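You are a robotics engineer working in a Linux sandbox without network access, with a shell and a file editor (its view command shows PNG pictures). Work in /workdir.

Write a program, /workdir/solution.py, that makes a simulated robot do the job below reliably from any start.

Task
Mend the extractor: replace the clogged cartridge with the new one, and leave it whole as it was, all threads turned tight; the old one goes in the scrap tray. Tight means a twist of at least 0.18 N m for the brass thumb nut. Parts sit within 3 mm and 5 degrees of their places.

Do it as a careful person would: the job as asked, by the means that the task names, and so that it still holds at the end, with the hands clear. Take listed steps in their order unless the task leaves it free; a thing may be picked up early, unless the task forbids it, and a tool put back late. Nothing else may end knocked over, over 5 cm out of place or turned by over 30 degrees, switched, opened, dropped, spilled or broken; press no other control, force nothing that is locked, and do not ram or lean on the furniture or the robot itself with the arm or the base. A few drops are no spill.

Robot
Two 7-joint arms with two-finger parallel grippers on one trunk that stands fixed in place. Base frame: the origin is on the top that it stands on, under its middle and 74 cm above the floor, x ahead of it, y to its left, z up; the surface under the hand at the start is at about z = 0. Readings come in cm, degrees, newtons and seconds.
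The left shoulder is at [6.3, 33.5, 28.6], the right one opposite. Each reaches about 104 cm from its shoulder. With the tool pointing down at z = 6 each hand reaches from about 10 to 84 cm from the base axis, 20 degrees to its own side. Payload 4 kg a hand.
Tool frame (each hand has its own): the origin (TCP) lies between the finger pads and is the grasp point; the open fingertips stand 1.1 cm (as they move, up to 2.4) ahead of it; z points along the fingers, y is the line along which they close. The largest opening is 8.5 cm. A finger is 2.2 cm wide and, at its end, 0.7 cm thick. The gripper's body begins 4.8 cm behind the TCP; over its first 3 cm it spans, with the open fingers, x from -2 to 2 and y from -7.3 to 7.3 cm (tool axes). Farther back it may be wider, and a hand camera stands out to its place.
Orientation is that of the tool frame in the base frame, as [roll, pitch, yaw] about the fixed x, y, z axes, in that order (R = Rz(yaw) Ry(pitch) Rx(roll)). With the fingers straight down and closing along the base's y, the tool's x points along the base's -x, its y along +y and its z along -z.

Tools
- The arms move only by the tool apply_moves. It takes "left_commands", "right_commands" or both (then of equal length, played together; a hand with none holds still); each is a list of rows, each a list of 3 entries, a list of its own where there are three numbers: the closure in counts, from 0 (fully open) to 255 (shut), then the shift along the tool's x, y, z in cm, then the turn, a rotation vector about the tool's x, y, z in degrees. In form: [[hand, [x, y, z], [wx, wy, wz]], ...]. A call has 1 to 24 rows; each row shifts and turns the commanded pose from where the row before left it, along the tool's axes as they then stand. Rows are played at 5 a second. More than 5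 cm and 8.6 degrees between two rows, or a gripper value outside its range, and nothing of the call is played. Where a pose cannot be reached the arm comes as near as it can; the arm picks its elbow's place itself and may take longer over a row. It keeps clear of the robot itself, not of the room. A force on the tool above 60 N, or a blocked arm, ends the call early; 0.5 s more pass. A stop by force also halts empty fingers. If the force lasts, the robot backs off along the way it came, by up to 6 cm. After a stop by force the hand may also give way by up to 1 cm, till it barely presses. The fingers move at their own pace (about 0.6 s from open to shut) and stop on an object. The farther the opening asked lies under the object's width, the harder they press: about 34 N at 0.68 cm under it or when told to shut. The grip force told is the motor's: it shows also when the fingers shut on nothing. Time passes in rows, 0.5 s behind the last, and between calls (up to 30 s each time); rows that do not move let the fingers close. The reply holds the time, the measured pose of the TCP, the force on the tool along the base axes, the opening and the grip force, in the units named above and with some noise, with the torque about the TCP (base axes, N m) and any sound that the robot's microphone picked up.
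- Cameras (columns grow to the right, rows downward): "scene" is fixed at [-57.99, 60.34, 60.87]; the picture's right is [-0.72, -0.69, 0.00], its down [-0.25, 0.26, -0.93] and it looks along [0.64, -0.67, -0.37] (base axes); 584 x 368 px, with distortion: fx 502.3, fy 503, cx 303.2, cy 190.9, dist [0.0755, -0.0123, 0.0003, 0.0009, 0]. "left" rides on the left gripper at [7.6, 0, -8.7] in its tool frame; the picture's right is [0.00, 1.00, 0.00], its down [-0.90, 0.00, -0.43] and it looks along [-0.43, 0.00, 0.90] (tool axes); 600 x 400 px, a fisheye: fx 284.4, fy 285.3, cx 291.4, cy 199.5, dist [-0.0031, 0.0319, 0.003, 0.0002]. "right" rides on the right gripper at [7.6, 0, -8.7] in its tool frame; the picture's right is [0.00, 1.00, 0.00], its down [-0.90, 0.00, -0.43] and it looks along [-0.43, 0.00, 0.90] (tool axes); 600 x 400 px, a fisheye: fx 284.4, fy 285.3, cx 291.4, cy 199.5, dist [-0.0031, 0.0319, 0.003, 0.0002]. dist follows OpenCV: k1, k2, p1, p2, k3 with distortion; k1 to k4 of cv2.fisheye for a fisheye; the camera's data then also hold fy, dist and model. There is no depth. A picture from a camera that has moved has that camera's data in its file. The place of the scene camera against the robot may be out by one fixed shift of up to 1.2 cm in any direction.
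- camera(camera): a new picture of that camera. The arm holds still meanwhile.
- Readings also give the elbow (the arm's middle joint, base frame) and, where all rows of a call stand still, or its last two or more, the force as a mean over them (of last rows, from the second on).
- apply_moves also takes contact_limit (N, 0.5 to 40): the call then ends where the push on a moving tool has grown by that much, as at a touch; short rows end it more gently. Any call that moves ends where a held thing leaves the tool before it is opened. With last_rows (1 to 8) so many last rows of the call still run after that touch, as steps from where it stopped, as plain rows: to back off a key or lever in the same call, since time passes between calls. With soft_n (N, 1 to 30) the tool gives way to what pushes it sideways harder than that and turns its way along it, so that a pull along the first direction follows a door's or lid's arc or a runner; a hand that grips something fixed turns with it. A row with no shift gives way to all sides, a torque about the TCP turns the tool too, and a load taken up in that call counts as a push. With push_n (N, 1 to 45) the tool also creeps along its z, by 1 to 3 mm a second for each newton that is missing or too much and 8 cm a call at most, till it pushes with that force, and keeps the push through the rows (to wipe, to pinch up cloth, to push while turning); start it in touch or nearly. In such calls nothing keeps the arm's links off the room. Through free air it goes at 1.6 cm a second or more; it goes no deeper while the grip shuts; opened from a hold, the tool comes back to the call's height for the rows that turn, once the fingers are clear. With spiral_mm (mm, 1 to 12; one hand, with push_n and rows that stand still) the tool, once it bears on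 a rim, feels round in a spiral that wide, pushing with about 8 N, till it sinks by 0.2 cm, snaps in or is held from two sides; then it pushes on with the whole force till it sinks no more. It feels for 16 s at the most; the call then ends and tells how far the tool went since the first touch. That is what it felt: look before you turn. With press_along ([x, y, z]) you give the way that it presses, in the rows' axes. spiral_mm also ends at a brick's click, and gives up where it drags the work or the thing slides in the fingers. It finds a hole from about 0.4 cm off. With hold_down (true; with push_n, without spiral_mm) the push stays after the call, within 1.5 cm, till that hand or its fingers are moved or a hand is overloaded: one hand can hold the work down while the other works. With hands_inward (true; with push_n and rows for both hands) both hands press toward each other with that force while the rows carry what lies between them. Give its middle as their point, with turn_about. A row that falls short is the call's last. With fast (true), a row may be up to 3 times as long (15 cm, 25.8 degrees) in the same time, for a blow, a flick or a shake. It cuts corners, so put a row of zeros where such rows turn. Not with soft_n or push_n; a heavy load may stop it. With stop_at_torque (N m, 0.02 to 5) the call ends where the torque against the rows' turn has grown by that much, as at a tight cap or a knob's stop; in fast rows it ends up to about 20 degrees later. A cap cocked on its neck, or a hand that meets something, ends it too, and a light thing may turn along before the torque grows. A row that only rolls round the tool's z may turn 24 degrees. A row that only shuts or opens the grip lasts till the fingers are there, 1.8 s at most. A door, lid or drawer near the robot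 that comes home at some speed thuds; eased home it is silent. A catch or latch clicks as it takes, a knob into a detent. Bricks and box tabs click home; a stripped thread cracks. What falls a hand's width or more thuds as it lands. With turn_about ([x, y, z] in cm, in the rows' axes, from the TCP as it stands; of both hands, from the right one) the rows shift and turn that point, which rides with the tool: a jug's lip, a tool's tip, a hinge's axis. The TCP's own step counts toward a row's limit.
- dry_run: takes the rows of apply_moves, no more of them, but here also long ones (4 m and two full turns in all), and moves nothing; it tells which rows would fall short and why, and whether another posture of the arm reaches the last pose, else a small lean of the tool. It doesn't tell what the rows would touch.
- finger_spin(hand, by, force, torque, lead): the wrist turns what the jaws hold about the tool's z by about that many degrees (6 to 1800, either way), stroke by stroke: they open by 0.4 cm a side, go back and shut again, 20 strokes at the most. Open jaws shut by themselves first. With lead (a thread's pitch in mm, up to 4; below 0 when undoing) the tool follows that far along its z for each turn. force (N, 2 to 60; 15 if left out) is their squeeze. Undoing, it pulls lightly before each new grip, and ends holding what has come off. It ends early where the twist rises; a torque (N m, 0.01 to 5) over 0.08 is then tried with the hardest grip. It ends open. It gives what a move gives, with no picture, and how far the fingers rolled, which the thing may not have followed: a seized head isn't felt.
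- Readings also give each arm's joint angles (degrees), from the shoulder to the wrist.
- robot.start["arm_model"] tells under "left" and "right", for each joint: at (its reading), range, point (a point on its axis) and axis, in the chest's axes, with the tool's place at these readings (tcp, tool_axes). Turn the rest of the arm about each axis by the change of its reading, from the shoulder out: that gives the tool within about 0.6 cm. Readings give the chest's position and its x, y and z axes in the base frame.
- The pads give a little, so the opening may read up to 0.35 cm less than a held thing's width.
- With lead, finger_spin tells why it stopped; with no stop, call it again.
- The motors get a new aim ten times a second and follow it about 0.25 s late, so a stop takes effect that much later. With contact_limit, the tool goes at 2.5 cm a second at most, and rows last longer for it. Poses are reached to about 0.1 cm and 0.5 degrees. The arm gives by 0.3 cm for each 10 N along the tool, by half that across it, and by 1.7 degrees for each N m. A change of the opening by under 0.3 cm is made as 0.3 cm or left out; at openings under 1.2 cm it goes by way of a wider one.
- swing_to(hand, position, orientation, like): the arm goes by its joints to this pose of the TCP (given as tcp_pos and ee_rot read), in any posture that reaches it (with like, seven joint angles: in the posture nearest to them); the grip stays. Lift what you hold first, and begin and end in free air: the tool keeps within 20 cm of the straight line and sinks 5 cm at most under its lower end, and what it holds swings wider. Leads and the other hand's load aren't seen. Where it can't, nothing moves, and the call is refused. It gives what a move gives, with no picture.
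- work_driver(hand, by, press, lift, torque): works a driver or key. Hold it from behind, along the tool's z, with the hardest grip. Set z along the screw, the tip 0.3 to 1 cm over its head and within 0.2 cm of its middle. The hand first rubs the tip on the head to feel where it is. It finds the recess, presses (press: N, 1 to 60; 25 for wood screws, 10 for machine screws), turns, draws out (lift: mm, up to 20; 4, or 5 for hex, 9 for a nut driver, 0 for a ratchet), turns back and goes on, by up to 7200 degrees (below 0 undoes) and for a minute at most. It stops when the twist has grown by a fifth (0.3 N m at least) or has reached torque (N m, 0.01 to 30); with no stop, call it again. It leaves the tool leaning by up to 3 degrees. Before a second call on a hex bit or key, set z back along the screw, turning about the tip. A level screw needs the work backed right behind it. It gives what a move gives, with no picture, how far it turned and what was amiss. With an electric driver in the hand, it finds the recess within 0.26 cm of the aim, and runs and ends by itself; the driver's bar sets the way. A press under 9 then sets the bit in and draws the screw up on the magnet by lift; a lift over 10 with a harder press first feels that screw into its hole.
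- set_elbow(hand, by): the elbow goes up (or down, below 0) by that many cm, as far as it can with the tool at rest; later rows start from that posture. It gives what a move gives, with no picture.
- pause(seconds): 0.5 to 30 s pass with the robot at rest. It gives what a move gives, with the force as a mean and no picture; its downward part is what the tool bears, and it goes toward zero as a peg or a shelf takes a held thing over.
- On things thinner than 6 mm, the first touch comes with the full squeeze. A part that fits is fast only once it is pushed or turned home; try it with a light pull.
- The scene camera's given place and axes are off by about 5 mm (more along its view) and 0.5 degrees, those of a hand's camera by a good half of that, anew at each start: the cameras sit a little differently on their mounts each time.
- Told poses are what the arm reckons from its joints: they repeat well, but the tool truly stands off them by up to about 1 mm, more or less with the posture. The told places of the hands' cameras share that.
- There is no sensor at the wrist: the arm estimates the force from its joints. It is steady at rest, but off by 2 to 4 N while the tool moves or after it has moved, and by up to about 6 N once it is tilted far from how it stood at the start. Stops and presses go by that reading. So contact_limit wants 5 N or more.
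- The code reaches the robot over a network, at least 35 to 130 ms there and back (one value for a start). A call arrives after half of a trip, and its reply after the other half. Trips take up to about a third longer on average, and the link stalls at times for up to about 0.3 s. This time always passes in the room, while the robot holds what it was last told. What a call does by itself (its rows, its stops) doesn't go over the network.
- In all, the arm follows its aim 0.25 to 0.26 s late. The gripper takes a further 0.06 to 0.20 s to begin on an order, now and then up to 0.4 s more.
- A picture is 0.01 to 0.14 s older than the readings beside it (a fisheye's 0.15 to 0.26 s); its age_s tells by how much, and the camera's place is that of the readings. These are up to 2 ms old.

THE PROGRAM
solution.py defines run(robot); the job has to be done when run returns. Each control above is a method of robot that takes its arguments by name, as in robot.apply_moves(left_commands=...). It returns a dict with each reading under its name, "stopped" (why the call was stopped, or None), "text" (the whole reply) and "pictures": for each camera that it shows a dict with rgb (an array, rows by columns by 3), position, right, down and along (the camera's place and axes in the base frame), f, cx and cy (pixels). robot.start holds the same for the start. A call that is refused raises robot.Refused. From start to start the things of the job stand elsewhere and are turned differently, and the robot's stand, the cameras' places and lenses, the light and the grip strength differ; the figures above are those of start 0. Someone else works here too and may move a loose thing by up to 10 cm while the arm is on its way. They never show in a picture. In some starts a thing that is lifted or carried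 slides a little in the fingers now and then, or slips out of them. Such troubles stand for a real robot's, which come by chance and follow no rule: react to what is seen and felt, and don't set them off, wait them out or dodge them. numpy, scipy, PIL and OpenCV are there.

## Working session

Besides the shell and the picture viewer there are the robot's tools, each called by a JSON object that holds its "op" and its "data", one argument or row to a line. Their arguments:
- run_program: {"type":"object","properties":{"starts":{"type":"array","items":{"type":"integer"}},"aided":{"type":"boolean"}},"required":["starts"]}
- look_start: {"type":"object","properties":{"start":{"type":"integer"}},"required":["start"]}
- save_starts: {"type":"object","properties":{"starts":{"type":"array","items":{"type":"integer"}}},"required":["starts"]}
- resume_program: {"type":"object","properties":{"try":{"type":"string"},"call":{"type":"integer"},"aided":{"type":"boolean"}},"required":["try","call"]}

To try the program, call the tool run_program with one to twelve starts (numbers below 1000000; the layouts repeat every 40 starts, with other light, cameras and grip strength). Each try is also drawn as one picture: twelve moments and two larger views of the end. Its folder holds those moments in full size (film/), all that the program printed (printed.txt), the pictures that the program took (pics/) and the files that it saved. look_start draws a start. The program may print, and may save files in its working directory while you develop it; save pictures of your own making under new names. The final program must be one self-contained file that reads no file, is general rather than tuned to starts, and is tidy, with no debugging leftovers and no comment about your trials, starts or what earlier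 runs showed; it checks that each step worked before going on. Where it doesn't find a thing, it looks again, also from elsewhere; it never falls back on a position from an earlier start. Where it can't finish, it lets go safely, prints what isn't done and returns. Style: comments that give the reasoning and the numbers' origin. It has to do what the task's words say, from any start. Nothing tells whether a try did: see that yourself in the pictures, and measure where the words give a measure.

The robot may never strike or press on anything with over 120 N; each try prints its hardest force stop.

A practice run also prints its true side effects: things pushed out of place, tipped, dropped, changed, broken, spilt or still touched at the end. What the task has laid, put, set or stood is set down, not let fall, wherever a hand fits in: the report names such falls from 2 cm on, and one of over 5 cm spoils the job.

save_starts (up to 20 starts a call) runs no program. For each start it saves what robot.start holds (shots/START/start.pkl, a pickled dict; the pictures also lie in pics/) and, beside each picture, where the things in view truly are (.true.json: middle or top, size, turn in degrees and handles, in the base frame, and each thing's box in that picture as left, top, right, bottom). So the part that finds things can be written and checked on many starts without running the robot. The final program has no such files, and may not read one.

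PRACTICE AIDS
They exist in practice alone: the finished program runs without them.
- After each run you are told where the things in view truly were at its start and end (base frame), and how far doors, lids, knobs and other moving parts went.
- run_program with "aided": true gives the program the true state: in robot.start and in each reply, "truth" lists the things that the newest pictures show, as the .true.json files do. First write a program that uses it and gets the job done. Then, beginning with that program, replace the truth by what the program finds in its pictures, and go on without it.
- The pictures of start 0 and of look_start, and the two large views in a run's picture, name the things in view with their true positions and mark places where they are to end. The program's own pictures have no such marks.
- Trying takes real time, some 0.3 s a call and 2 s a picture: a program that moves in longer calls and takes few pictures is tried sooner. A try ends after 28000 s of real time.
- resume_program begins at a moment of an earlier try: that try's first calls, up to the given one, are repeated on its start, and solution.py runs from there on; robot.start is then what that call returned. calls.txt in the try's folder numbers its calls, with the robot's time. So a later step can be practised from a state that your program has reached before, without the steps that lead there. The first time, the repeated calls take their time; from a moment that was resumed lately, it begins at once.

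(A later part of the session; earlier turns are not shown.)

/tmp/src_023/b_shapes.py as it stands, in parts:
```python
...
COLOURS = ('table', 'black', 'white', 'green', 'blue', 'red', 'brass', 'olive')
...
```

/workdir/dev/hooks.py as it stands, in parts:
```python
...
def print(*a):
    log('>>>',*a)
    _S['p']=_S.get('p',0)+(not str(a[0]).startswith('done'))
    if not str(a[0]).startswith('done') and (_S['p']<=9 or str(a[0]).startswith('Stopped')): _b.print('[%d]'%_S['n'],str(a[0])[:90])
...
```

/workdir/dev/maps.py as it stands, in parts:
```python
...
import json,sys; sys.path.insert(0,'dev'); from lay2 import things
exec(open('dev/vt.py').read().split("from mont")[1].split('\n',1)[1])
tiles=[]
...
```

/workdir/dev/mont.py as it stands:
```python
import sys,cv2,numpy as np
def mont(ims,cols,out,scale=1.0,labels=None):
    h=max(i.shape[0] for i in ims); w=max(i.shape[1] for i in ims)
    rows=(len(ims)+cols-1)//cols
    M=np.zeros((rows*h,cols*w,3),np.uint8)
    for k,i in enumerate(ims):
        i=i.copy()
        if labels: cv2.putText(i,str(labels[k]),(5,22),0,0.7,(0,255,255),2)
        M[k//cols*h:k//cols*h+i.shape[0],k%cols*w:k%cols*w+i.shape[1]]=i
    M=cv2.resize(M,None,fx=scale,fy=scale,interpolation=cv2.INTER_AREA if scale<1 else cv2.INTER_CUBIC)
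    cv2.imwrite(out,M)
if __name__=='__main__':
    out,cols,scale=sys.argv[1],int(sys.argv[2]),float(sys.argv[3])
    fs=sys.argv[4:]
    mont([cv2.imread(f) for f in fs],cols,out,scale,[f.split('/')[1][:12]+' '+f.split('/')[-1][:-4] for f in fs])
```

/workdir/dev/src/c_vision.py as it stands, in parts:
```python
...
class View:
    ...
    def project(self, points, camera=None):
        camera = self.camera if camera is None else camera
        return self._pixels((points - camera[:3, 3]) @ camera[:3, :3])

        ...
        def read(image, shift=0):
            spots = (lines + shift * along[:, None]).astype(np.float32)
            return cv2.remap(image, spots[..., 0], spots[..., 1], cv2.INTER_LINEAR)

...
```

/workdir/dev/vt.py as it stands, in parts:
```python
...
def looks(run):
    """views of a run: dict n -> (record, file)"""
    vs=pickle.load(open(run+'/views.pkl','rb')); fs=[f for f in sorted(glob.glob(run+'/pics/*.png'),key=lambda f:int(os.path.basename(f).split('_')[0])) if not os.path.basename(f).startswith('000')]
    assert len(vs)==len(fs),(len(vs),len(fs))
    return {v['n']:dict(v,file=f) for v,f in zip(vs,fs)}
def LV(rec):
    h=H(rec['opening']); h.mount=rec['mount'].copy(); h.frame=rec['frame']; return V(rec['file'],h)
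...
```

View /tmp/o.png

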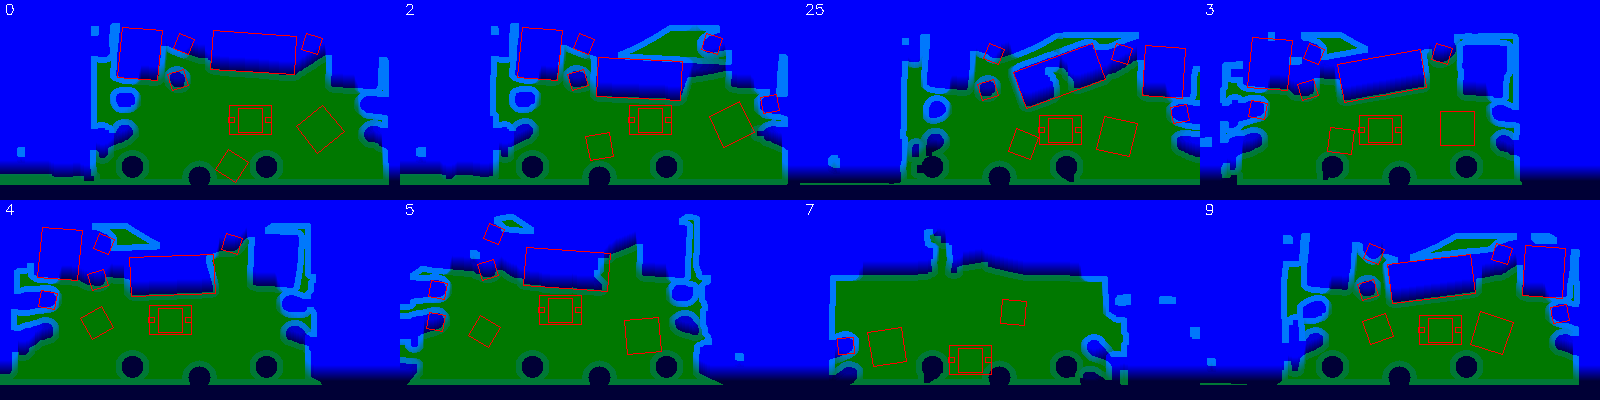

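{"op": "run_program", "data": {
  "starts": [7,3,8,15,22,29,35,38,11,33],
  "aided": true
}}

```text
start 7: the program ran to its end; ended at 1475 s after 937 calls; force stops 0; side effects: none; picture: runs/024_start7/film.png
truly, at the start (base frame, cm): new cartridge middle [33.8, -6.8, 1.5], turned -3.0 degrees; blue prefilter middle [10.0, 15.0, 4.5], turned 90.0 degrees; black grille middle [10.0, 15.0, 6.9], turned 90.0 degrees; brass thumb nut middle [10.0, 5.8, 7.0], turned 90.0 degrees; brass thumb nut middle [10.0, 24.2, 7.0], turned 90.0 degrees; scrap tray top [16.5, 56.4, 0.4], turned 99.0 degrees; yellow paint jar middle [17.0, 77.0, 5.1], turned 95.0 degrees; scrap tray middle [16.5, 56.4, 1.5], turned 99.0 degrees
truly, at the end (base frame, cm): blue prefilter middle [10.0, 15.0, 4.5], turned 119.0 degrees; black grille middle [10.0, 15.1, 6.9], turned 90.0 degrees; brass thumb nut middle [10.0, 5.8, 6.9], turned -7.0 degrees; brass thumb nut middle [10.0, 24.2, 6.9], turned 8.0 degrees; clogged cartridge middle [16.6, 56.9, 1.9], turned -127.0 degrees; scrap tray top [16.5, 56.4, 0.4], turned 99.0 degrees; blue paint jar middle [16.0, -47.0, 5.1], turned 78.0 degrees; scrap tray middle [16.5, 56.4, 1.5], turned 99.0 degrees
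[709] the first nut bears a twist of 0.46 N m
[910] the second nut bears a twist of 0.34 N m
cpu 32

start 3: the program ran to its end; ended at 1493 s after 933 calls; force stops 0; side effects: none; picture: runs/024_start3/film.png
truly, at the start (base frame, cm): new cartridge middle [19.5, 29.6, 1.5], turned 173.0 degrees; blue prefilter middle [25.0, 10.0, 4.5], turned -90.0 degrees; black grille middle [25.0, 10.0, 6.9], turned -90.0 degrees; brass thumb nut middle [25.0, 19.2, 7.0], turned -90.0 degrees; brass thumb nut middle [25.0, 0.8, 7.0], turned -90.0 degrees; scrap tray top [25.6, -28.8, 0.4], turned -90.0 degrees; red paint jar middle [45.0, 46.0, 5.1], turned -74.0 degrees; leaflet middle [51.9, 8.9, 13.3], turned -80.0 degrees; orange paint jar middle [63.0, 43.0, 5.1], turned -110.0 degrees; dried pour middle [58.0, 65.0, 0.9], turned -95.0 degrees; purple paint jar middle [35.0, 71.0, 5.1], turned -100.0 degrees; blue paint jar middle [63.0, -21.0, 5.1], turned -106.0 degrees; scrap tray middle [25.6, -28.8, 1.5], turned -90.0 degrees
truly, at the end (base frame, cm): blue prefilter middle [25.0, 10.1, 4.5], turned -90.0 degrees; black grille middle [25.0, 10.1, 6.9], turned -90.0 degrees; brass thumb nut middle [25.0, 19.2, 6.9], turned -173.0 degrees; brass thumb nut middle [25.0, 0.8, 6.9], turned -139.0 degrees; clogged cartridge middle [25.6, -29.5, 1.9], turned -116.0 degrees; scrap tray top [25.6, -28.8, 0.4], turned -90.0 degrees; yellow paint jar middle [18.0, -52.0, 5.1], turned -85.0 degrees; green paint jar middle [33.0, -50.0, 5.1], turned -79.0 degrees; red paint jar middle [45.0, 46.0, 5.1], turned -74.0 degrees; leaflet middle [51.9, 8.9, 13.3], turned -80.0 degrees; scrap tray middle [25.6, -28.8, 1.5], turned -90.0 degrees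; orange paint jar middle [63.0, 43.0, 5.1], turned -110.0 degrees
[714] the first nut bears a twist of 0.42 N m
[903] the second nut bears a twist of 0.48 N m
cpu 31

start 8: the program ran to its end; ended at 1338 s after 986 calls; force stops 0; side effects: none; picture: runs/024_start8/film.png
truly, at the start (base frame, cm): new cartridge middle [21.2, 20.7, 1.5], turned 33.0 degrees; blue prefilter middle [30.0, -25.0, 4.5], turned -90.0 degrees; black grille middle [30.0, -25.0, 6.9], turned -90.0 degrees; brass thumb nut middle [30.0, -15.8, 7.0], turned -90.0 degrees; brass thumb nut middle [30.0, -34.2, 7.0], turned -90.0 degrees; scrap tray top [20.2, -55.7, 0.4], turned -122.0 degrees; leaflet middle [50.8, -17.2, 13.3], turned -89.0 degrees; red paint jar middle [50.0, 11.0, 5.1], turned -74.0 degrees; scrap tray middle [20.2, -55.7, 1.5], turned -122.0 degrees; blue paint jar middle [68.0, -56.0, 5.1], turned -106.0 degrees; orange paint jar middle [68.0, 8.0, 5.1], turned -110.0 degrees
truly, at the end (base frame, cm): new cartridge middle [21.2, 20.7, 1.5], turned 33.0 degrees; blue prefilter middle [30.0, -25.0, 4.5], turned -90.0 degrees; black grille middle [30.0, -25.1, 6.9], turned -90.0 degrees; brass thumb nut middle [31.3, -11.4, 1.2], turned 74.0 degrees; brass thumb nut middle [33.8, -38.5, 1.0], turned -29.0 degrees; scrap tray top [20.2, -55.7, 0.4], turned -122.0 degrees; purple paint jar middle [40.0, 36.0, 5.1], turned -100.0 degrees; blue paint jar middle [24.0, 37.0, 5.1], turned -102.0 degrees; leaflet middle [50.8, -17.2, 13.3], turned -89.0 degrees; red paint jar middle [50.0, 11.0, 5.1], turned -74.0 degrees; scrap tray middle [20.2, -55.7, 1.5], turned -122.0 degrees
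[166] the first nut slipped out of the fingers
[168] searching for the first nut
[312] the second nut slipped out of the fingers
[314] searching for the second nut
solution.py:1669: UserWarning: Gimbal lock detected. Setting third angle to zero since it is not possible to uniquely determine all angles.
  if name in('locate','confirm','check_seated'): log('   =',name,a[0].name,_sh(a[0].pose),r,_truth(a[0].name,a[0].pose,a[0].shape))
[341] the right arm was held up: it fell short of a pose
[344] the right arm was held up: it fell short of a pose
[344] searching for the second nut
[395] the fingers met something above the second nut
[397] searching for the second nut
[983] Stopped: the second nut can't be put on the table. Not done: put the second nut on the tab
cpu 57

start 15: the program ran to its end; ended at 1774 s after 1142 calls; force stops 0; side effects: none; picture: runs/024_start15/film.png
truly, at the start (base frame, cm): new cartridge middle [29.8, 44.6, 1.5], turned 30.0 degrees; blue prefilter middle [30.0, 15.0, 4.5], turned -90.0 degrees; black grille middle [30.0, 15.0, 6.9], turned -90.0 degrees; brass thumb nut middle [30.0, 24.2, 7.0], turned -90.0 degrees; brass thumb nut middle [30.0, 5.8, 7.0], turned -90.0 degrees; scrap tray top [24.0, -19.0, 0.4], turned -116.0 degrees; red paint jar middle [50.0, 51.0, 5.1], turned -74.0 degrees; leaflet middle [50.2, 23.2, 13.3], turned -89.0 degrees; purple paint jar middle [40.0, 76.0, 5.1], turned -100.0 degrees; orange paint jar middle [68.0, 48.0, 5.1], turned -110.0 degrees; blue paint jar middle [24.0, 77.0, 5.1], turned -102.0 degrees; dried pour middle [63.0, 70.0, 0.9], turned -95.0 degrees; scrap tray middle [24.0, -19.0, 1.5], turned -116.0 degrees
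truly, at the end (base frame, cm): blue prefilter middle [30.0, 15.0, 4.5], turned -97.0 degrees; black grille middle [30.1, 15.0, 6.9], turned -90.0 degrees; brass thumb nut middle [30.0, 24.2, 6.9], turned -175.0 degrees; brass thumb nut middle [30.0, 5.8, 6.9], turned 31.0 degrees; clogged cartridge middle [24.0, -18.9, 1.9], turned -64.0 degrees; scrap tray top [24.0, -19.0, 0.4], turned -116.0 degrees; yellow paint jar middle [23.0, -47.0, 5.1], turned -85.0 degrees; green paint jar middle [38.0, -45.0, 5.1], turned -79.0 degrees; leaflet middle [50.2, 23.2, 13.3], turned -89.0 degrees; red paint jar middle [50.0, 51.0, 5.1], turned -74.0 degrees; scrap tray middle [24.0, -19.0, 1.5], turned -116.0 degrees
[357] the prefilter slipped out of the fingers
[359] searching for the prefilter
[503] the prefilter slipped out of the fingers
[505] searching for the prefilter
[593] the first nut is no longer where it was
[595] searching for the first nut
[639] the first nut slipped out of the fingers
[641] searching for the first nut
solution.py:1669: UserWarning: Gimbal lock detected. Setting third angle to zero since it is not possible to uniquely determine all angles.
  if name in('locate','confirm','check_seated'): log('   =',name,a[0].name,_sh(a[0].pose),r,_truth(a[0].name,a[0].pose,a[0].shape))
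solution.py:1670: UserWarning: Gimbal lock detected. Setting third angle to zero since it is not possible to uniquely determine all angles.
  if name=='inspect_load': h=self.hand; log('   = load',h.load.name,'G',_sh(h.grasp),'P',_sh(h.frame@h.grasp),_truth(h.load.name,h.frame@h.grasp,h.load.shape))
[688] searching for the first nut
cpu 50

start 22: the program ran to its end; ended at 1492 s after 971 calls; force stops 0; side effects: none; picture: runs/024_start22/film.png
truly, at the start (base frame, cm): new cartridge middle [26.0, 30.7, 1.5], turned -22.0 degrees; blue prefilter middle [25.0, 5.0, 4.5], turned -90.0 degrees; black grille middle [25.0, 5.0, 6.9], turned -90.0 degrees; brass thumb nut middle [25.0, 14.2, 7.0], turned -90.0 degrees; brass thumb nut middle [25.0, -4.2, 7.0], turned -90.0 degrees; scrap tray top [21.1, -27.5, 0.4], turned -89.0 degrees; leaflet middle [53.6, 8.0, 13.3], turned -106.0 degrees; red paint jar middle [45.0, 41.0, 5.1], turned -74.0 degrees; blue paint jar middle [63.0, -26.0, 5.1], turned -106.0 degrees; orange paint jar middle [63.0, 38.0, 5.1], turned -110.0 degrees; scrap tray middle [21.1, -27.5, 1.5], turned -89.0 degrees
truly, at the end (base frame, cm): black grille middle [25.1, 4.9, 6.9], turned -90.0 degrees; brass thumb nut middle [25.0, 14.2, 6.9], turned 164.0 degrees; brass thumb nut middle [25.0, -4.2, 6.9], turned -171.0 degrees; clogged cartridge middle [21.0, -28.8, 1.9], turned -111.0 degrees; scrap tray top [21.1, -27.5, 0.4], turned -89.0 degrees; yellow paint jar middle [18.0, -57.0, 5.1], turned -85.0 degrees; green paint jar middle [33.0, -55.0, 5.1], turned -79.0 degrees; red paint jar middle [45.0, 41.0, 5.1], turned -74.0 degrees; leaflet middle [53.6, 8.0, 13.3], turned -106.0 degrees; orange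 paint jar middle [63.0, 38.0, 5.1], turned -110.0 degrees; scrap tray middle [21.1, -27.5, 1.5], turned -89.0 degrees
[746] the first nut bears a twist of 0.37 N m
[943] the second nut bears a twist of 0.48 N m
cpu 31

start 29: the program ran to its end; ended at 1463 s after 900 calls; force stops 0; side effects: none; picture: runs/024_start29/film.png
truly, at the start (base frame, cm): new cartridge middle [21.8, 13.2, 1.5], turned 30.0 degrees; blue prefilter middle [30.0, -25.0, 4.5], turned -90.0 degrees; black grille middle [30.0, -25.0, 6.9], turned -90.0 degrees; brass thumb nut middle [30.0, -15.8, 7.0], turned -90.0 degrees; brass thumb nut middle [30.0, -34.2, 7.0], turned -90.0 degrees; scrap tray top [22.3, -52.8, 0.4], turned -118.0 degrees; red paint jar middle [50.0, 11.0, 5.1], turned -74.0 degrees; leaflet middle [50.0, -23.2, 13.3], turned -91.0 degrees; orange paint jar middle [68.0, 8.0, 5.1], turned -110.0 degrees; blue paint jar middle [68.0, -56.0, 5.1], turned -106.0 degrees; scrap tray middle [22.3, -52.8, 1.5], turned -118.0 degrees; green paint jar middle [38.0, -85.0, 5.1], turned -79.0 degrees; dried pour middle [59.0, -77.0, 0.9], turned -93.0 degrees
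truly, at the end (base frame, cm): new cartridge middle [30.0, -25.0, 1.9], turned -23.0 degrees; blue prefilter middle [30.1, -25.0, 4.5], turned -90.0 degrees; black grille middle [30.0, -25.0, 6.9], turned -90.0 degrees; brass thumb nut middle [30.0, -15.8, 6.9], turned -166.0 degrees; brass thumb nut middle [30.0, -34.2, 6.9], turned -161.0 degrees; clogged cartridge middle [22.7, -53.3, 1.9], turned -159.0 degrees; scrap tray top [22.3, -52.8, 0.4], turned -118.0 degrees; blue paint jar middle [24.0, 37.0, 5.1], turned -102.0 degrees; leaflet middle [50.0, -23.2, 13.3], turned -91.0 degrees; purple paint jar middle [40.0, 36.0, 5.1], turned -100.0 degrees; scrap tray middle [22.3, -52.8, 1.5], turned -118.0 degrees
[683] the first nut bears a twist of 0.55 N m
[874] the second nut bears a twist of 0.58 N m
cpu 29

start 35: the program ran to its end; ended at 1544 s after 974 calls; force stops 0; side effects: none; picture: runs/024_start35/film.png
truly, at the start (base frame, cm): new cartridge middle [21.8, 32.8, 1.5], turned -100.0 degrees; blue prefilter middle [25.0, 5.0, 4.5], turned -90.0 degrees; black grille middle [25.0, 5.0, 6.9], turned -90.0 degrees; brass thumb nut middle [25.0, 14.2, 7.0], turned -90.0 degrees; brass thumb nut middle [25.0, -4.2, 7.0], turned -90.0 degrees; scrap tray top [29.4, -38.2, 0.4], turned -81.0 degrees; leaflet middle [48.0, 3.0, 13.3], turned -89.0 degrees; red paint jar middle [45.0, 41.0, 5.1], turned -74.0 degrees; blue paint jar middle [63.0, -26.0, 5.1], turned -106.0 degrees; orange paint jar middle [63.0, 38.0, 5.1], turned -110.0 degrees; scrap tray middle [29.4, -38.2, 1.5], turned -81.0 degrees
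truly, at the end (base frame, cm): blue prefilter middle [25.0, 5.0, 4.5], turned -89.0 degrees; black grille middle [25.0, 5.0, 6.9], turned -90.0 degrees; brass thumb nut middle [25.0, 14.2, 6.9], turned -175.0 degrees; brass thumb nut middle [25.0, -4.2, 6.9], turned -175.0 degrees; clogged cartridge middle [29.3, -38.3, 1.9], turned -166.0 degrees; scrap tray top [29.4, -38.2, 0.4], turned -81.0 degrees; red paint jar middle [45.0, 41.0, 5.1], turned -74.0 degrees; scrap tray middle [29.4, -38.2, 1.5], turned -81.0 degrees; green paint jar middle [33.0, -55.0, 5.1], turned -79.0 degrees; yellow paint jar middle [18.0, -57.0, 5.1], turned -85.0 degrees; dried pour middle [54.0, -47.0, 0.9], turned -93.0 degrees; leaflet middle [48.0, 3.0, 13.3], turned -89.0 degrees; orange paint jar middle [63.0, 38.0, 5.1], turned -110.0 degrees; blue paint jar middle [63.0, -26.0, 5.1], turned -106.0 degrees; purple paint jar middle [35.0, 66.0, 5.1], turned -100.0 degrees
[756] the first nut bears a twist of 0.49 N m
[946] the second nut bears a twist of 0.53 N m
cpu 32

start 38: the program ran to its end; ended at 1540 s after 960 calls; force stops 0; side effects: none; picture: runs/024_start38/film.png
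truly, at the start (base frame, cm): new cartridge middle [16.6, 8.1, 1.5], turned 29.0 degrees; blue prefilter middle [20.0, -15.0, 4.5], turned -90.0 degrees; black grille middle [20.0, -15.0, 6.9], turned -90.0 degrees; brass thumb nut middle [20.0, -5.8, 7.0], turned -90.0 degrees; brass thumb nut middle [20.0, -24.2, 7.0], turned -90.0 degrees; scrap tray top [24.5, -43.3, 0.4], turned -93.0 degrees; leaflet middle [49.6, -16.8, 13.3], turned -91.0 degrees; dried pour middle [49.0, -67.0, 0.9], turned -93.0 degrees; blue paint jar middle [58.0, -46.0, 5.1], turned -106.0 degrees; orange paint jar middle [58.0, 18.0, 5.1], turned -110.0 degrees; green paint jar middle [28.0, -75.0, 5.1], turned -79.0 degrees; red paint jar middle [40.0, 21.0, 5.1], turned -74.0 degrees; scrap tray middle [24.5, -43.3, 1.5], turned -93.0 degrees; yellow paint jar middle [13.0, -77.0, 5.1], turned -85.0 degrees
truly, at the end (base frame, cm): blue prefilter middle [20.0, -15.0, 4.5], turned -61.0 degrees; black grille middle [19.9, -15.0, 6.9], turned -90.0 degrees; brass thumb nut middle [20.0, -5.8, 6.9], turned -119.0 degrees; brass thumb nut middle [20.0, -24.2, 6.9], turned -96.0 degrees; clogged cartridge middle [24.5, -43.3, 1.9], turned -172.0 degrees; scrap tray top [24.5, -43.3, 0.4], turned -93.0 degrees; purple paint jar middle [30.0, 46.0, 5.1], turned -100.0 degrees; red paint jar middle [40.0, 21.0, 5.1], turned -74.0 degrees; leaflet middle [49.6, -16.8, 13.3], turned -91.0 degrees; scrap tray middle [24.5, -43.3, 1.5], turned -93.0 degrees; blue paint jar middle [14.0, 47.0, 5.1], turned -102.0 degrees; dried pour middle [53.0, 40.0, 0.9], turned -95.0 degrees; blue paint jar middle [58.0, -46.0, 5.1], turned -106.0 degrees; orange paint jar middle [58.0, 18.0, 5.1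], turned -110.0 degrees
[737] the first nut bears a twist of 0.47 N m
[932] the second nut bears a twist of 0.48 N m
cpu 32

start 11: the program ran to its end; ended at 1510 s after 971 calls; force stops 0; side effects: none; picture: runs/024_start11/film.png
truly, at the start (base frame, cm): new cartridge middle [24.4, 37.0, 1.5], turned -145.0 degrees; blue prefilter middle [20.0, 15.0, 4.5], turned -90.0 degrees; black grille middle [20.0, 15.0, 6.9], turned -90.0 degrees; brass thumb nut middle [20.0, 24.2, 7.0], turned -90.0 degrees; brass thumb nut middle [20.0, 5.8, 7.0], turned -90.0 degrees; scrap tray top [24.0, -25.3, 0.4], turned -97.0 degrees; red paint jar middle [40.0, 51.0, 5.1], turned -74.0 degrees; leaflet middle [50.9, 16.8, 13.3], turned -79.0 degrees; orange paint jar middle [58.0, 48.0, 5.1], turned -110.0 degrees; dried pour middle [53.0, 70.0, 0.9], turned -95.0 degrees; purple paint jar middle [30.0, 76.0, 5.1], turned -100.0 degrees; blue paint jar middle [58.0, -16.0, 5.1], turned -106.0 degrees; blue paint jar middle [14.0, 77.0, 5.1], turned -102.0 degrees
truly, at the end (base frame, cm): blue prefilter middle [20.0, 15.0, 4.5], turned -90.0 degrees; black grille middle [20.0, 15.0, 6.9], turned -90.0 degrees; brass thumb nut middle [20.0, 24.2, 6.9], turned -69.0 degrees; brass thumb nut middle [20.0, 5.8, 6.9], turned -129.0 degrees; clogged cartridge middle [24.0, -25.3, 1.9], turned -111.0 degrees; scrap tray top [24.0, -25.3, 0.4], turned -97.0 degrees; green paint jar middle [28.0, -45.0, 5.1], turned -79.0 degrees; yellow paint jar middle [13.0, -47.0, 5.1], turned -85.0 degrees; red paint jar middle [40.0, 51.0, 5.1], turned -74.0 degrees; leaflet middle [50.9, 16.8, 13.3], turned -79.0 degrees; scrap tray middle [24.0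, -25.3, 1.5], turned -97.0 degrees; dried pour middle [49.0, -37.0, 0.9], turned -93.0 degrees
[444] searching for the new cartridge
[740] the first nut bears a twist of 0.29 N m
[939] the second nut bears a twist of 0.31 N m
cpu 35

start 33: the program ran to its end; ended at 1451 s after 963 calls; force stops 0; side effects: none; picture: runs/024_start33/film.png
truly, at the start (base frame, cm): new cartridge middle [13.1, -7.3, 1.5], turned -91.0 degrees; blue prefilter middle [35.0, -30.0, 4.5], turned -90.0 degrees; black grille middle [35.0, -30.0, 6.9], turned -90.0 degrees; brass thumb nut middle [35.0, -20.8, 7.0], turned -90.0 degrees; brass thumb nut middle [35.0, -39.2, 7.0], turned -90.0 degrees; scrap tray top [38.1, -61.6, 0.4], turned -87.0 degrees; red paint jar middle [55.0, 6.0, 5.1], turned -74.0 degrees; scrap tray middle [38.1, -61.6, 1.5], turned -87.0 degrees; orange paint jar middle [73.0, 3.0, 5.1], turned -110.0 degrees; leaflet middle [61.3, -27.6, 13.3], turned -111.0 degrees; blue paint jar middle [73.0, -61.0, 5.1], turned -106.0 degrees; dried pour middle [68.0, 25.0, 0.9], turned -95.0 degrees; purple paint jar middle [45.0, 31.0, 5.1], turned -100.0 degrees; green paint jar middle [43.0, -90.0, 5.1], turned -79.0 degrees
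truly, at the end (base frame, cm): new cartridge middle [35.0, -30.1, 1.9], turned -160.0 degrees; blue prefilter middle [35.1, -30.0, 4.5], turned -91.0 degrees; black grille middle [35.1, -30.0, 6.9], turned -90.0 degrees; brass thumb nut middle [35.0, -20.8, 6.9], turned -174.0 degrees; brass thumb nut middle [35.0, -39.2, 6.9], turned 72.0 degrees; clogged cartridge middle [38.6, -61.2, 1.9], turned -137.0 degrees; scrap tray top [38.1, -61.6, 0.4], turned -87.0 degrees; blue paint jar middle [29.0, 32.0, 5.1], turned -102.0 degrees; purple paint jar middle [45.0, 31.0, 5.1], turned -100.0 degrees; leaflet middle [61.3, -27.6, 13.3], turned -111.0 degrees
[525] the fingers missed the first nut
[527] searching for the first nut
[727] the first nut bears a twist of 0.54 N m
[917] the second nut bears a twist of 0.43 N m
[937] searching for the second nut
solution.py:1669: UserWarning: Gimbal lock detected. Setting third angle to zero since it is not possible to uniquely determine all angles.
  if name in('locate','confirm','check_seated'): log('   =',name,a[0].name,_sh(a[0].pose),r,_truth(a[0].name,a[0].pose,a[0].shape))
cpu 36
```

```bash
cd /workdir && grep -nE "^(#|>>>|   =)" runs/024_start8/log.txt | awk -F: '$1>130' | cut -c1-190 | sed -n '1,75p'
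```

```text
203:   = load first nut G [ -0.02  -0.1   -2.77 -42.    -0.22   0.2 ] P [ 30.1  -34.27   8.62  -0.     0.     0.  ] TRUE [30.1, -34.2, 9.3] y-73.0 t0 ERR [ 0.   -0.07  0.07]
204:# put_aside first nut on the table
205:   = grasp right [0 0]
206:   = grasp right [18.2  0. ]
208:>>> the first nut slipped out of the fingers
209:# let_go
212:# locate first nut
213:>>> searching for the first nut
239:# examine_nut first nut
252:   = locate first nut [ 33.94 -38.66   0.     3.25   0.     0.  ] None TRUE [33.8, -38.5, 1.0] y-29.0 t41 ERR [ 0.14 -0.16 -0.25]
253:>>> done: put the first nut on the table
254:# bring second nut on the table
255:   = grasp right [35.5  0. ]
256:# locate second nut
267:   = confirm second nut [ 29.98 -15.87   6.2  -89.95   0.     0.  ] True TRUE [30.0, -15.8, 7.0] y-90.0 t0 ERR [-0.02 -0.07 -0.05]
268:   = locate second nut [ 29.98 -15.87   6.2  -89.95   0.     0.  ] None TRUE [30.0, -15.8, 7.0] y-90.0 t0 ERR [-0.02 -0.07 -0.05]
269:   = grasp right [35.6  0. ]
270:# pick_up second nut 35.550731524545746 0
281:# unscrew second nut
391:   = load second nut G [  0.03  -0.04  -2.76 -80.4    0.15  -0.28] P [ 29.98 -15.78   8.62  -0.1    0.1    0.02] TRUE [29.9, -15.7, 9.3] y-77.0 t0 ERR [ 0.08 -0.08  0.07]
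392:# put_aside second nut on the table
393:   = grasp right [0 0]
394:   = grasp right [18.2  0. ]
396:>>> the second nut slipped out of the fingers
397:# let_go
400:# locate second nut
401:>>> searching for the second nut
427:# examine_nut second nut
440:   = locate second nut [ 30.6  -11.25   1.25 -18.8   90.     0.  ] None TRUE [31.3, -11.4, 1.2] y74.0 t90 ERR [ 0.01 -0.09  0.05]
441:   = grasp right [0 8]
442:# pick_up second nut 0 8
449:>>> the right arm was held up: it fell short of a pose
450:# let_go
454:>>> the right arm was held up: it fell short of a pose
455:# locate second nut
456:>>> searching for the second nut
482:# examine_nut second nut
484:# rest right 60
516:   = locate second nut [ 30.63 -11.26   1.25 -11.35  90.     0.  ] None TRUE [31.3, -11.4, 1.2] y74.0 t90 ERR [ 0.07 -0.01  0.05]
517:   = grasp left [  0 -12]
518:# pick_up second nut 0 -12
530:>>> the fingers met something above the second nut
531:# let_go
534:# locate second nut
535:>>> searching for the second nut
561:# examine_nut second nut
574:   = locate second nut [ 30.63 -11.24   1.25 -13.    90.     0.  ] None TRUE [31.3, -11.4, 1.2] y74.0 t90 ERR [ 0.06 -0.01  0.05]
575:   = grasp left [0 6]
576:# pick_up second nut 0 6
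588:>>> the fingers met something above the second nut
589:# let_go
592:# locate second nut
593:>>> searching for the second nut
619:# examine_nut second nut
632:   = locate second nut [ 30.64 -11.25   1.25 -11.83  90.     0.  ] None TRUE [31.3, -11.4, 1.2] y74.0 t90 ERR [ 0.07 -0.    0.05]
633:   = grasp left [0 4]
634:# pick_up second nut 0 4
646:>>> the fingers met something above the second nut
647:# let_go
650:# locate second nut
651:>>> searching for the second nut
677:# examine_nut second nut
690:   = locate second nut [ 30.61 -11.27   1.25 -12.1   90.     0.  ] None TRUE [31.3, -11.4, 1.2] y74.0 t90 ERR [ 0.04 -0.02  0.05]
691:   = grasp left [  0 -10]
692:# pick_up second nut 0 -10
704:>>> the fingers met something above the second nut
705:# let_go
708:# locate second nut
709:>>> searching for the second nut
735:# examine_nut second nut
748:   = locate second nut [ 30.63 -11.24   1.25 -12.77  90.     0.  ] None TRUE [31.3, -11.4, 1.2] y74.0 t90 ERR [ 0.06 -0.01  0.05]
749:   = grasp left [0 6]
750:# pick_up second nut 0 6
762:>>> the fingers met something above the second nut
763:# let_go
```

```bash
cd /workdir && sed -n '440,462p' runs/024_start8/log.txt | cut -c1-330; echo; grep -nE "^(#|>>>|   =)" runs/024_start15/log.txt | awk '/first nut is no longer/{f=1} f' | cut -c1-170 | head -40
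```

```text
   = locate second nut [ 30.6  -11.25   1.25 -18.8   90.     0.  ] None TRUE [31.3, -11.4, 1.2] y74.0 t90 ERR [ 0.01 -0.09  0.05]
   = grasp right [0 8]
# pick_up second nut 0 8
  336 r apply n16 c130  t572 [ 31.77 -11.65   9.5  -19.1    8.    -0.3 ] F [1.0, -0.3, -0.6] Mz -0.14 w 4.18 0.0 el66 q567 -4 39 -51 
  337 r apply n1 c130  t573 [ 31.8  -11.64   8.01 -18.9    7.9    0.  ] F [-0.5, -1.8, -0.2] Mz 0.09 w 4.18 0.1 el66 q567 -4 36 -51 
  338 r apply n1 c130  t574 [ 31.78 -11.65   8.04 -18.9    7.9    0.  ] F [-1.2, -1.3, -0.5] Mz 0.08 w 4.18 0.1 el66 q567 -4 35 -51 
  339 LOOK right
  340 r apply n2 c130  t575 [ 31.82 -11.44   7.23 -19.1    7.5   -2.  ] F [-9.7, 1.1, 52.6] Mz -0.31 w 4.39 8.3 el65 q567 -3 36 -53 
  341 r apply n1 c130  t576 [ 31.7  -11.82   7.36 -18.5    8.2    0.2 ] F [-9.7, -0.8, 37.4] Mz -0.16 w 4.39 6.5 el65 q567 -4 34 -50 
>>> the right arm was held up: it fell short of a pose
# let_go
  342 r apply n1 c130  t577 [ 31.69 -11.88   7.36 -18.7    8.2    0.2 ] F [-9.2, -0.7, 36.9] Mz -0.19 w 4.39 6.3 el65 q567 -4 34 -50 
  343 r apply n7 c130  t579 [ 31.66 -12.14  12.53 -18.3    8.4    2.1 ] F [-0.1, -0.6, -1.5] Mz -0.23 w 4.18 0.0 el68 q567 -6 42 -48 
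  344 r apply n4 c130  t580 [ 31.7  -11.84   7.82 -19.     8.4   -0.2 ] F [-3.0, -1.9, 12.9] Mz -0.04 w 4.25 2.4 el65 q567 -4 36 -50 
>>> the right arm was held up: it fell short of a pose
# locate second nut
>>> searching for the second nut
  345 r apply n2 c130  t581 [ 31.64 -11.9   13.78 -18.9    8.3    0.4 ] F [-0.3, -0.4, 0.5] Mz -0.14 w 4.18 0.0 el68 q567 -5 46 -50 
  346 r apply n4 c130  t583 [ 29.12 -11.15  16.86  -3.4   -5.9   -0.3 ] F [-1.6, -1.2, -1.3] Mz 0.07 w 4.18 0.2 el70 q567 10 42 -60 
  347 r apply n1 c130  t583 [ 29.26 -11.2   17.02  -3.5   -6.2    0.1 ] F [-1.8, 0.0, -0.3] Mz 0.1 w 4.18 0.0 el70 q567 10 42 -60 
  348 r apply n1 c130  t584 [ 29.22 -11.14  16.94  -3.4   -6.     0.  ] F [-1.2, -1.6, 0.0] Mz 0.09 w 4.18 0.2 el70 q567 10 42 -60 
  349 LOOK right
  350 r apply n12 c130  t587 [ 30.55 -11.27  17.    86.6    0.     0.  ] F [-0.6, -1.1, -0.7] Mz 0.16 w 4.18 0.0 el69 q567 10 47 34 

901:>>> the first nut is no longer where it was
902:# let_go
905:# locate first nut
906:>>> searching for the first nut
956:# examine_nut first nut
969:   = locate first nut [26.13  1.35  0.   -3.26  0.    0.  ] None TRUE [26.1, 1.3, 0.8] y-138.0 t0 ERR [ 0.03  0.05 -0.05]
970:   = grasp right [89.6  0. ]
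971:# pick_up first nut 89.62862858712458 0
972:# rest left 0
980:   = confirm first nut [26.19  1.4   0.   -3.26  0.    0.  ] True TRUE [26.1, 1.3, 0.8] y-138.0 t0 ERR [ 0.09  0.1  -0.05]
990:   = load first nut G [ -0.08  -0.02  -2.8  -93.06   0.11   0.19] P [26.22  1.33  1.43 -3.26 -0.01 -0.1 ] TRUE [26.2, 1.3, 2.2] y-138.0 t1 ERR [ 0.02  0.04 -0.02]
991:# insert first nut
993:>>> the first nut slipped out of the fingers
994:# let_go
997:# locate first nut
998:>>> searching for the first nut
1024:# examine_nut first nut
1037:   = locate first nut [ 27.31   0.95   1.25 -34.18  90.     0.  ] None TRUE [27.8, 0.4, 1.2] y-123.0 t90 ERR [0.13 0.13 0.05]
1038:   = grasp left [ 0 18]
1039:# pick_up first nut 0 18
1040:# rest right 0
1054:   = load first nut G [-0.96 -0.   -2.12 -1.22 71.9  -1.31] P [ 27.27   0.95   2.71 -34.18  90.     0.  ] TRUE [27.8, 0.5, 2.7] y-124.0 t90 ERR [0.09 0.03 0.01]
1055:# put_aside first nut in its place
1056:   = grasp left [0 0]
1057:   = grasp left [-66.9   0. ]
1066:   = load first nut G [-0.96 -0.   -2.12 -1.22 71.9  -1.31] P [  15.96   -1.35    4.28 -162.41   20.1    -0.62] TRUE [15.8, -1.4, 5.0] y87.0 t20 ERR [-0.08 -0.04 -0.
1067:# set_down 0
1073:# locate first nut
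1074:>>> searching for the first nut
1100:# examine_nut first nut
1114:   = locate first nut [16.05 -1.23  0.    0.07  0.    0.  ] None TRUE [16.0, -1.3, 0.8] y86.0 t0 ERR [ 0.05  0.07 -0.05]
1115:   = grasp left [-103.6    0. ]
1116:# pick_up first nut -103.63554726175671 0
1122:   = confirm first nut [16.05 -1.26  0.    0.07  0.    0.  ] True TRUE [16.0, -1.3, 0.8] y86.0 t0 ERR [ 0.05  0.04 -0.05]
1131:   = load first nut G [ -0.09   0.01  -2.81 103.77   0.05  -0.19] P [16.1  -1.18  1.48  0.07  0.    0.  ] TRUE [16.1, -1.3, 2.2] y86.0 t1 ERR [-0.    0.12  0.03]
1132:# insert first nut
1135:>>> the first nut slipped out of the fingers
1136:# let_go
1139:# locate first nut
1140:>>> searching for the first nut
```

```bash
cd /workdir && grep -nE -B12 -A3 "searching for the new" runs/024_start11/log.txt | cut -c1-200 | grep -vE "apply|set_e"; grep -nE -B8 "fingers missed" runs/024_start33/log.txt | cut -c1-200;  grep -nE -A60 "check_seated second" runs/024_start33/log.txt | cut -c1-200 | grep -vE "apply|set_e|climb"
```

```text
603-  444 LOOK right
604-    fit NEW_CARTRIDGE track [25.04 37.16  0.    0.    0.    0.  ] share 0.00 moved [0. 0. 0. 0. 0. 0.] 
605-    climb NEW_CARTRIDGE track [26.83 38.82  0.    0.    0.    0.  ] score -0.01
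606-    fit NEW_CARTRIDGE track [26.86 38.59  0.    0.    0.    0.  ] share 0.04 moved [ 0.03 -0.23  0.    0.    0.    0.  ] 
607-    fit NEW_CARTRIDGE track [26.82 38.44  0.    0.    0.    0.  ] share 0.03 moved [-0.01 -0.37  0.    0.    0.    0.  ] 
608-   = confirm new cartridge [25.04 37.16  0.    0.    0.    0.  ] False TRUE [30.5, 43.4, 1.5] y-146.0 t0 ERR [-5.46 -6.24  0.  ]
609:>>> searching for the new cartridge
759-    fit NUT track [ 34.97 -45.92   0.   -87.3    0.     0.  ] share 0.90 moved [-0.03 -0.03  0.    0.    0.    0.  ] 
760-   = confirm first nut [ 34.97 -45.92   0.   -87.3    0.     0.  ] True TRUE [35.0, -46.0, 0.8] y-167.0 t0 ERR [-0.03  0.08 -0.05]
761-  520 r apply n2 c130  t774 [ 34.95 -45.92   4.8  -23.8   -0.1   -0.  ] F [-1.2, 1.5, 2.5] Mz -0.16 w 4.16 0.0 el65 q567 -6 20 7 
762-  521 r apply n7 c130 ['contact_limit'] t776 [ 35.02 -45.87   2.76 -23.9    0.     0.  ] F [-0.5, 1.6, 3.4] Mz 0.0 w 4.16 0.0 el64 q567 -7 16 8 
763-  522 r apply n1 c130  t776 [ 34.91 -45.99   2.79 -23.9    0.     0.  ] F [-0.1, 1.3, 3.1] Mz -0.12 w 4.16 0.0 el64 q567 -7 16 8 
764-  523 r apply n1 c130  t777 [ 34.92 -45.98   2.79 -23.9    0.     0.  ] F [-0.2, 1.1, 3.0] Mz -0.12 w 4.16 0.0 el64 q567 -7 16 8 
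765-  524 r apply n1 c130  t778 [ 35.01 -45.88   2.86 -23.9    0.     0.  ] F [0.4, 0.5, 1.3] Mz -0.12 w 4.16 0.1 el64 q567 -7 17 8 
766-  525 r apply n1 c255  t779 [ 35.01 -45.88   2.86 -23.9    0.     0.  ] F [0.5, 0.5, 1.4] Mz -0.12 w 0.0 20.9 el64 q567 -7 17 8 
767:>>> the fingers missed the first nut
1245:# check_seated second nut
1250-  924 LOOK right
1254-  928 LOOK right
1258-  932 LOOK right
1259-    fit NUT check_seated [ 35.03 -20.72   6.25 -89.97   0.     0.  ] share 0.74 moved [0.02 0.1  0.05 0.   0.   0.  ] 
1260:   = check_seated second nut [ 35.03 -20.72   6.25 -89.97   0.     0.  ] None TRUE [35.0, -20.8, 6.9] y-174.0 t0 ERR [0.03 0.08 0.1 ]
1261-# locate second nut
1266-  937 LOOK right
1267-    fit WHOLE_EXTRACTOR sight_extractor [ 35.1  -29.94   0.   -89.88   0.     0.  ] share 0.97 moved [0.01 0.02 0.   0.09 0.   0.  ] 
1268-    fit NUT track [ 35.04 -20.71   6.25 -89.88   0.     0.  ] share 0.56 moved [ 0.01 -0.01  0.    0.    0.    0.  ] 
1270-    fit NUT track [ 35.04 -20.71   6.25 -89.88   0.     0.  ] share 0.56 moved [ 0.04 -0.01  0.    0.    0.    0.  ] 
1271-    fit NUT track [ 35.04 -20.71   6.25 -89.88   0.     0.  ] share 0.56 moved [ 0.04 -0.01  0.    0.    0.    0.  ] 
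1272-   = confirm second nut [ 35.03 -20.7    6.25 -89.88   0.     0.  ] False TRUE [35.0, -20.8, 6.9] y-174.0 t0 ERR [0.03 0.1  0.1 ]
1273->>> searching for the second nut
1277-  941 LOOK right
1281-  945 LOOK right
1298-# examine_nut second nut
1302-  949 LOOK right
1306-  953 LOOK right
1310-  957 LOOK right
1311-   = locate second nut [ 27.06 -12.83 -25.91 158.27  90.     0.  ] None TRUE [35.0, -20.8, 6.9] y-174.0 t0 ERR [ -8.64   8.25 -32.81]
1312->>> done: put the second nut in its place
1313-# bring old cartridge in the scrap tray
1314-   = grasp right [-40.8   0. ]
1315-# locate old cartridge
1319-  961 LOOK right
1320-    fit OLD_CARTRIDGE track [  38.55  -61.12    0.4  -136.51    0.      0.  ] share 0.95 moved [-0.01 -0.    0.    0.    0.    0.  ] 
```

```bash
cd /workdir && sed -n '1277,1297p' runs/024_start33/log.txt | cut -c1-150 | grep climb | tail -8; python3 - <<'E'
exec(open('dev/vt.py').read())
L=looks('runs/024_start33'); tiles=[];t2=[]
for n in (924,928,937,941,945,949,953,957):
    v=LV(L[n]); c=v.project(np.array([[35,-20.8,7.2]]))[0].astype(int)
    sl=np.s_[max(c[1]-55,0):c[1]+55,max(c[0]-55,0):c[0]+55]
    a=cv2.resize(v.rgb[sl][:,:,::-1].astype(np.uint8),(220,220)); b=cv2.resize(((v.votes[COLOURS.index('brass')][sl]+1)*127).astype(np.uint8),(220,220))
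    tiles.append(a); t2.append(np.dstack([b]*3)); print(n,v.table,v.rgb[c[1]-8,c[0]-8],v.rgb[c[1]+6,c[0]+8])
cv2.imwrite('/tmp/o.png',np.vstack([np.hstack(tiles),np.hstack(t2)]))
E
```

```text
    climb NUT search [ 34.44 -22.68   1.52   0.     0.     0.15] score 0.52
    climb NUT search [ 34.44 -22.68   1.52   0.     0.01   0.15] score 0.52
    climb NUT search [ 34.44 -22.67   1.52  -0.    -0.03   0.07] score 0.52
    climb NUT search [ 34.44 -22.67   1.52  -0.    -0.03   0.07] score 0.52
    climb NUT search [ 34.41 -22.66   1.5    0.     0.32   0.05] score 0.52
    climb NUT search [ 34.41 -22.66   1.5    0.     0.32   0.05] score 0.52
    climb NUT search [ 35.2  -20.13   7.77   0.    -1.23  -0.39] score 0.52
    climb NUT search [ 35.2  -20.13   7.81   0.01  -1.42  -0.37] score 0.52
924 [168. 121.  75.] [253. 254. 253.] [253. 254. 254.]
928 [179. 134.  88.] [247. 249. 202.] [246. 216.  99.]
937 [175. 131.  86.] [244. 240. 202.] [242. 241. 166.]
941 [188. 137.  85.] [255. 254. 254.] [255. 255. 255.]
945 [191. 144.  97.] [177. 127.  35.] [163. 116.  32.]
949 [171. 124.  76.] [255. 255. 254.] [254. 255. 253.]
953 [186. 140.  92.] [255. 255. 178.] [255. 230. 113.]
957 [199. 150. 100.] [119.  80.  17.] [125.  85.  20.]
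```

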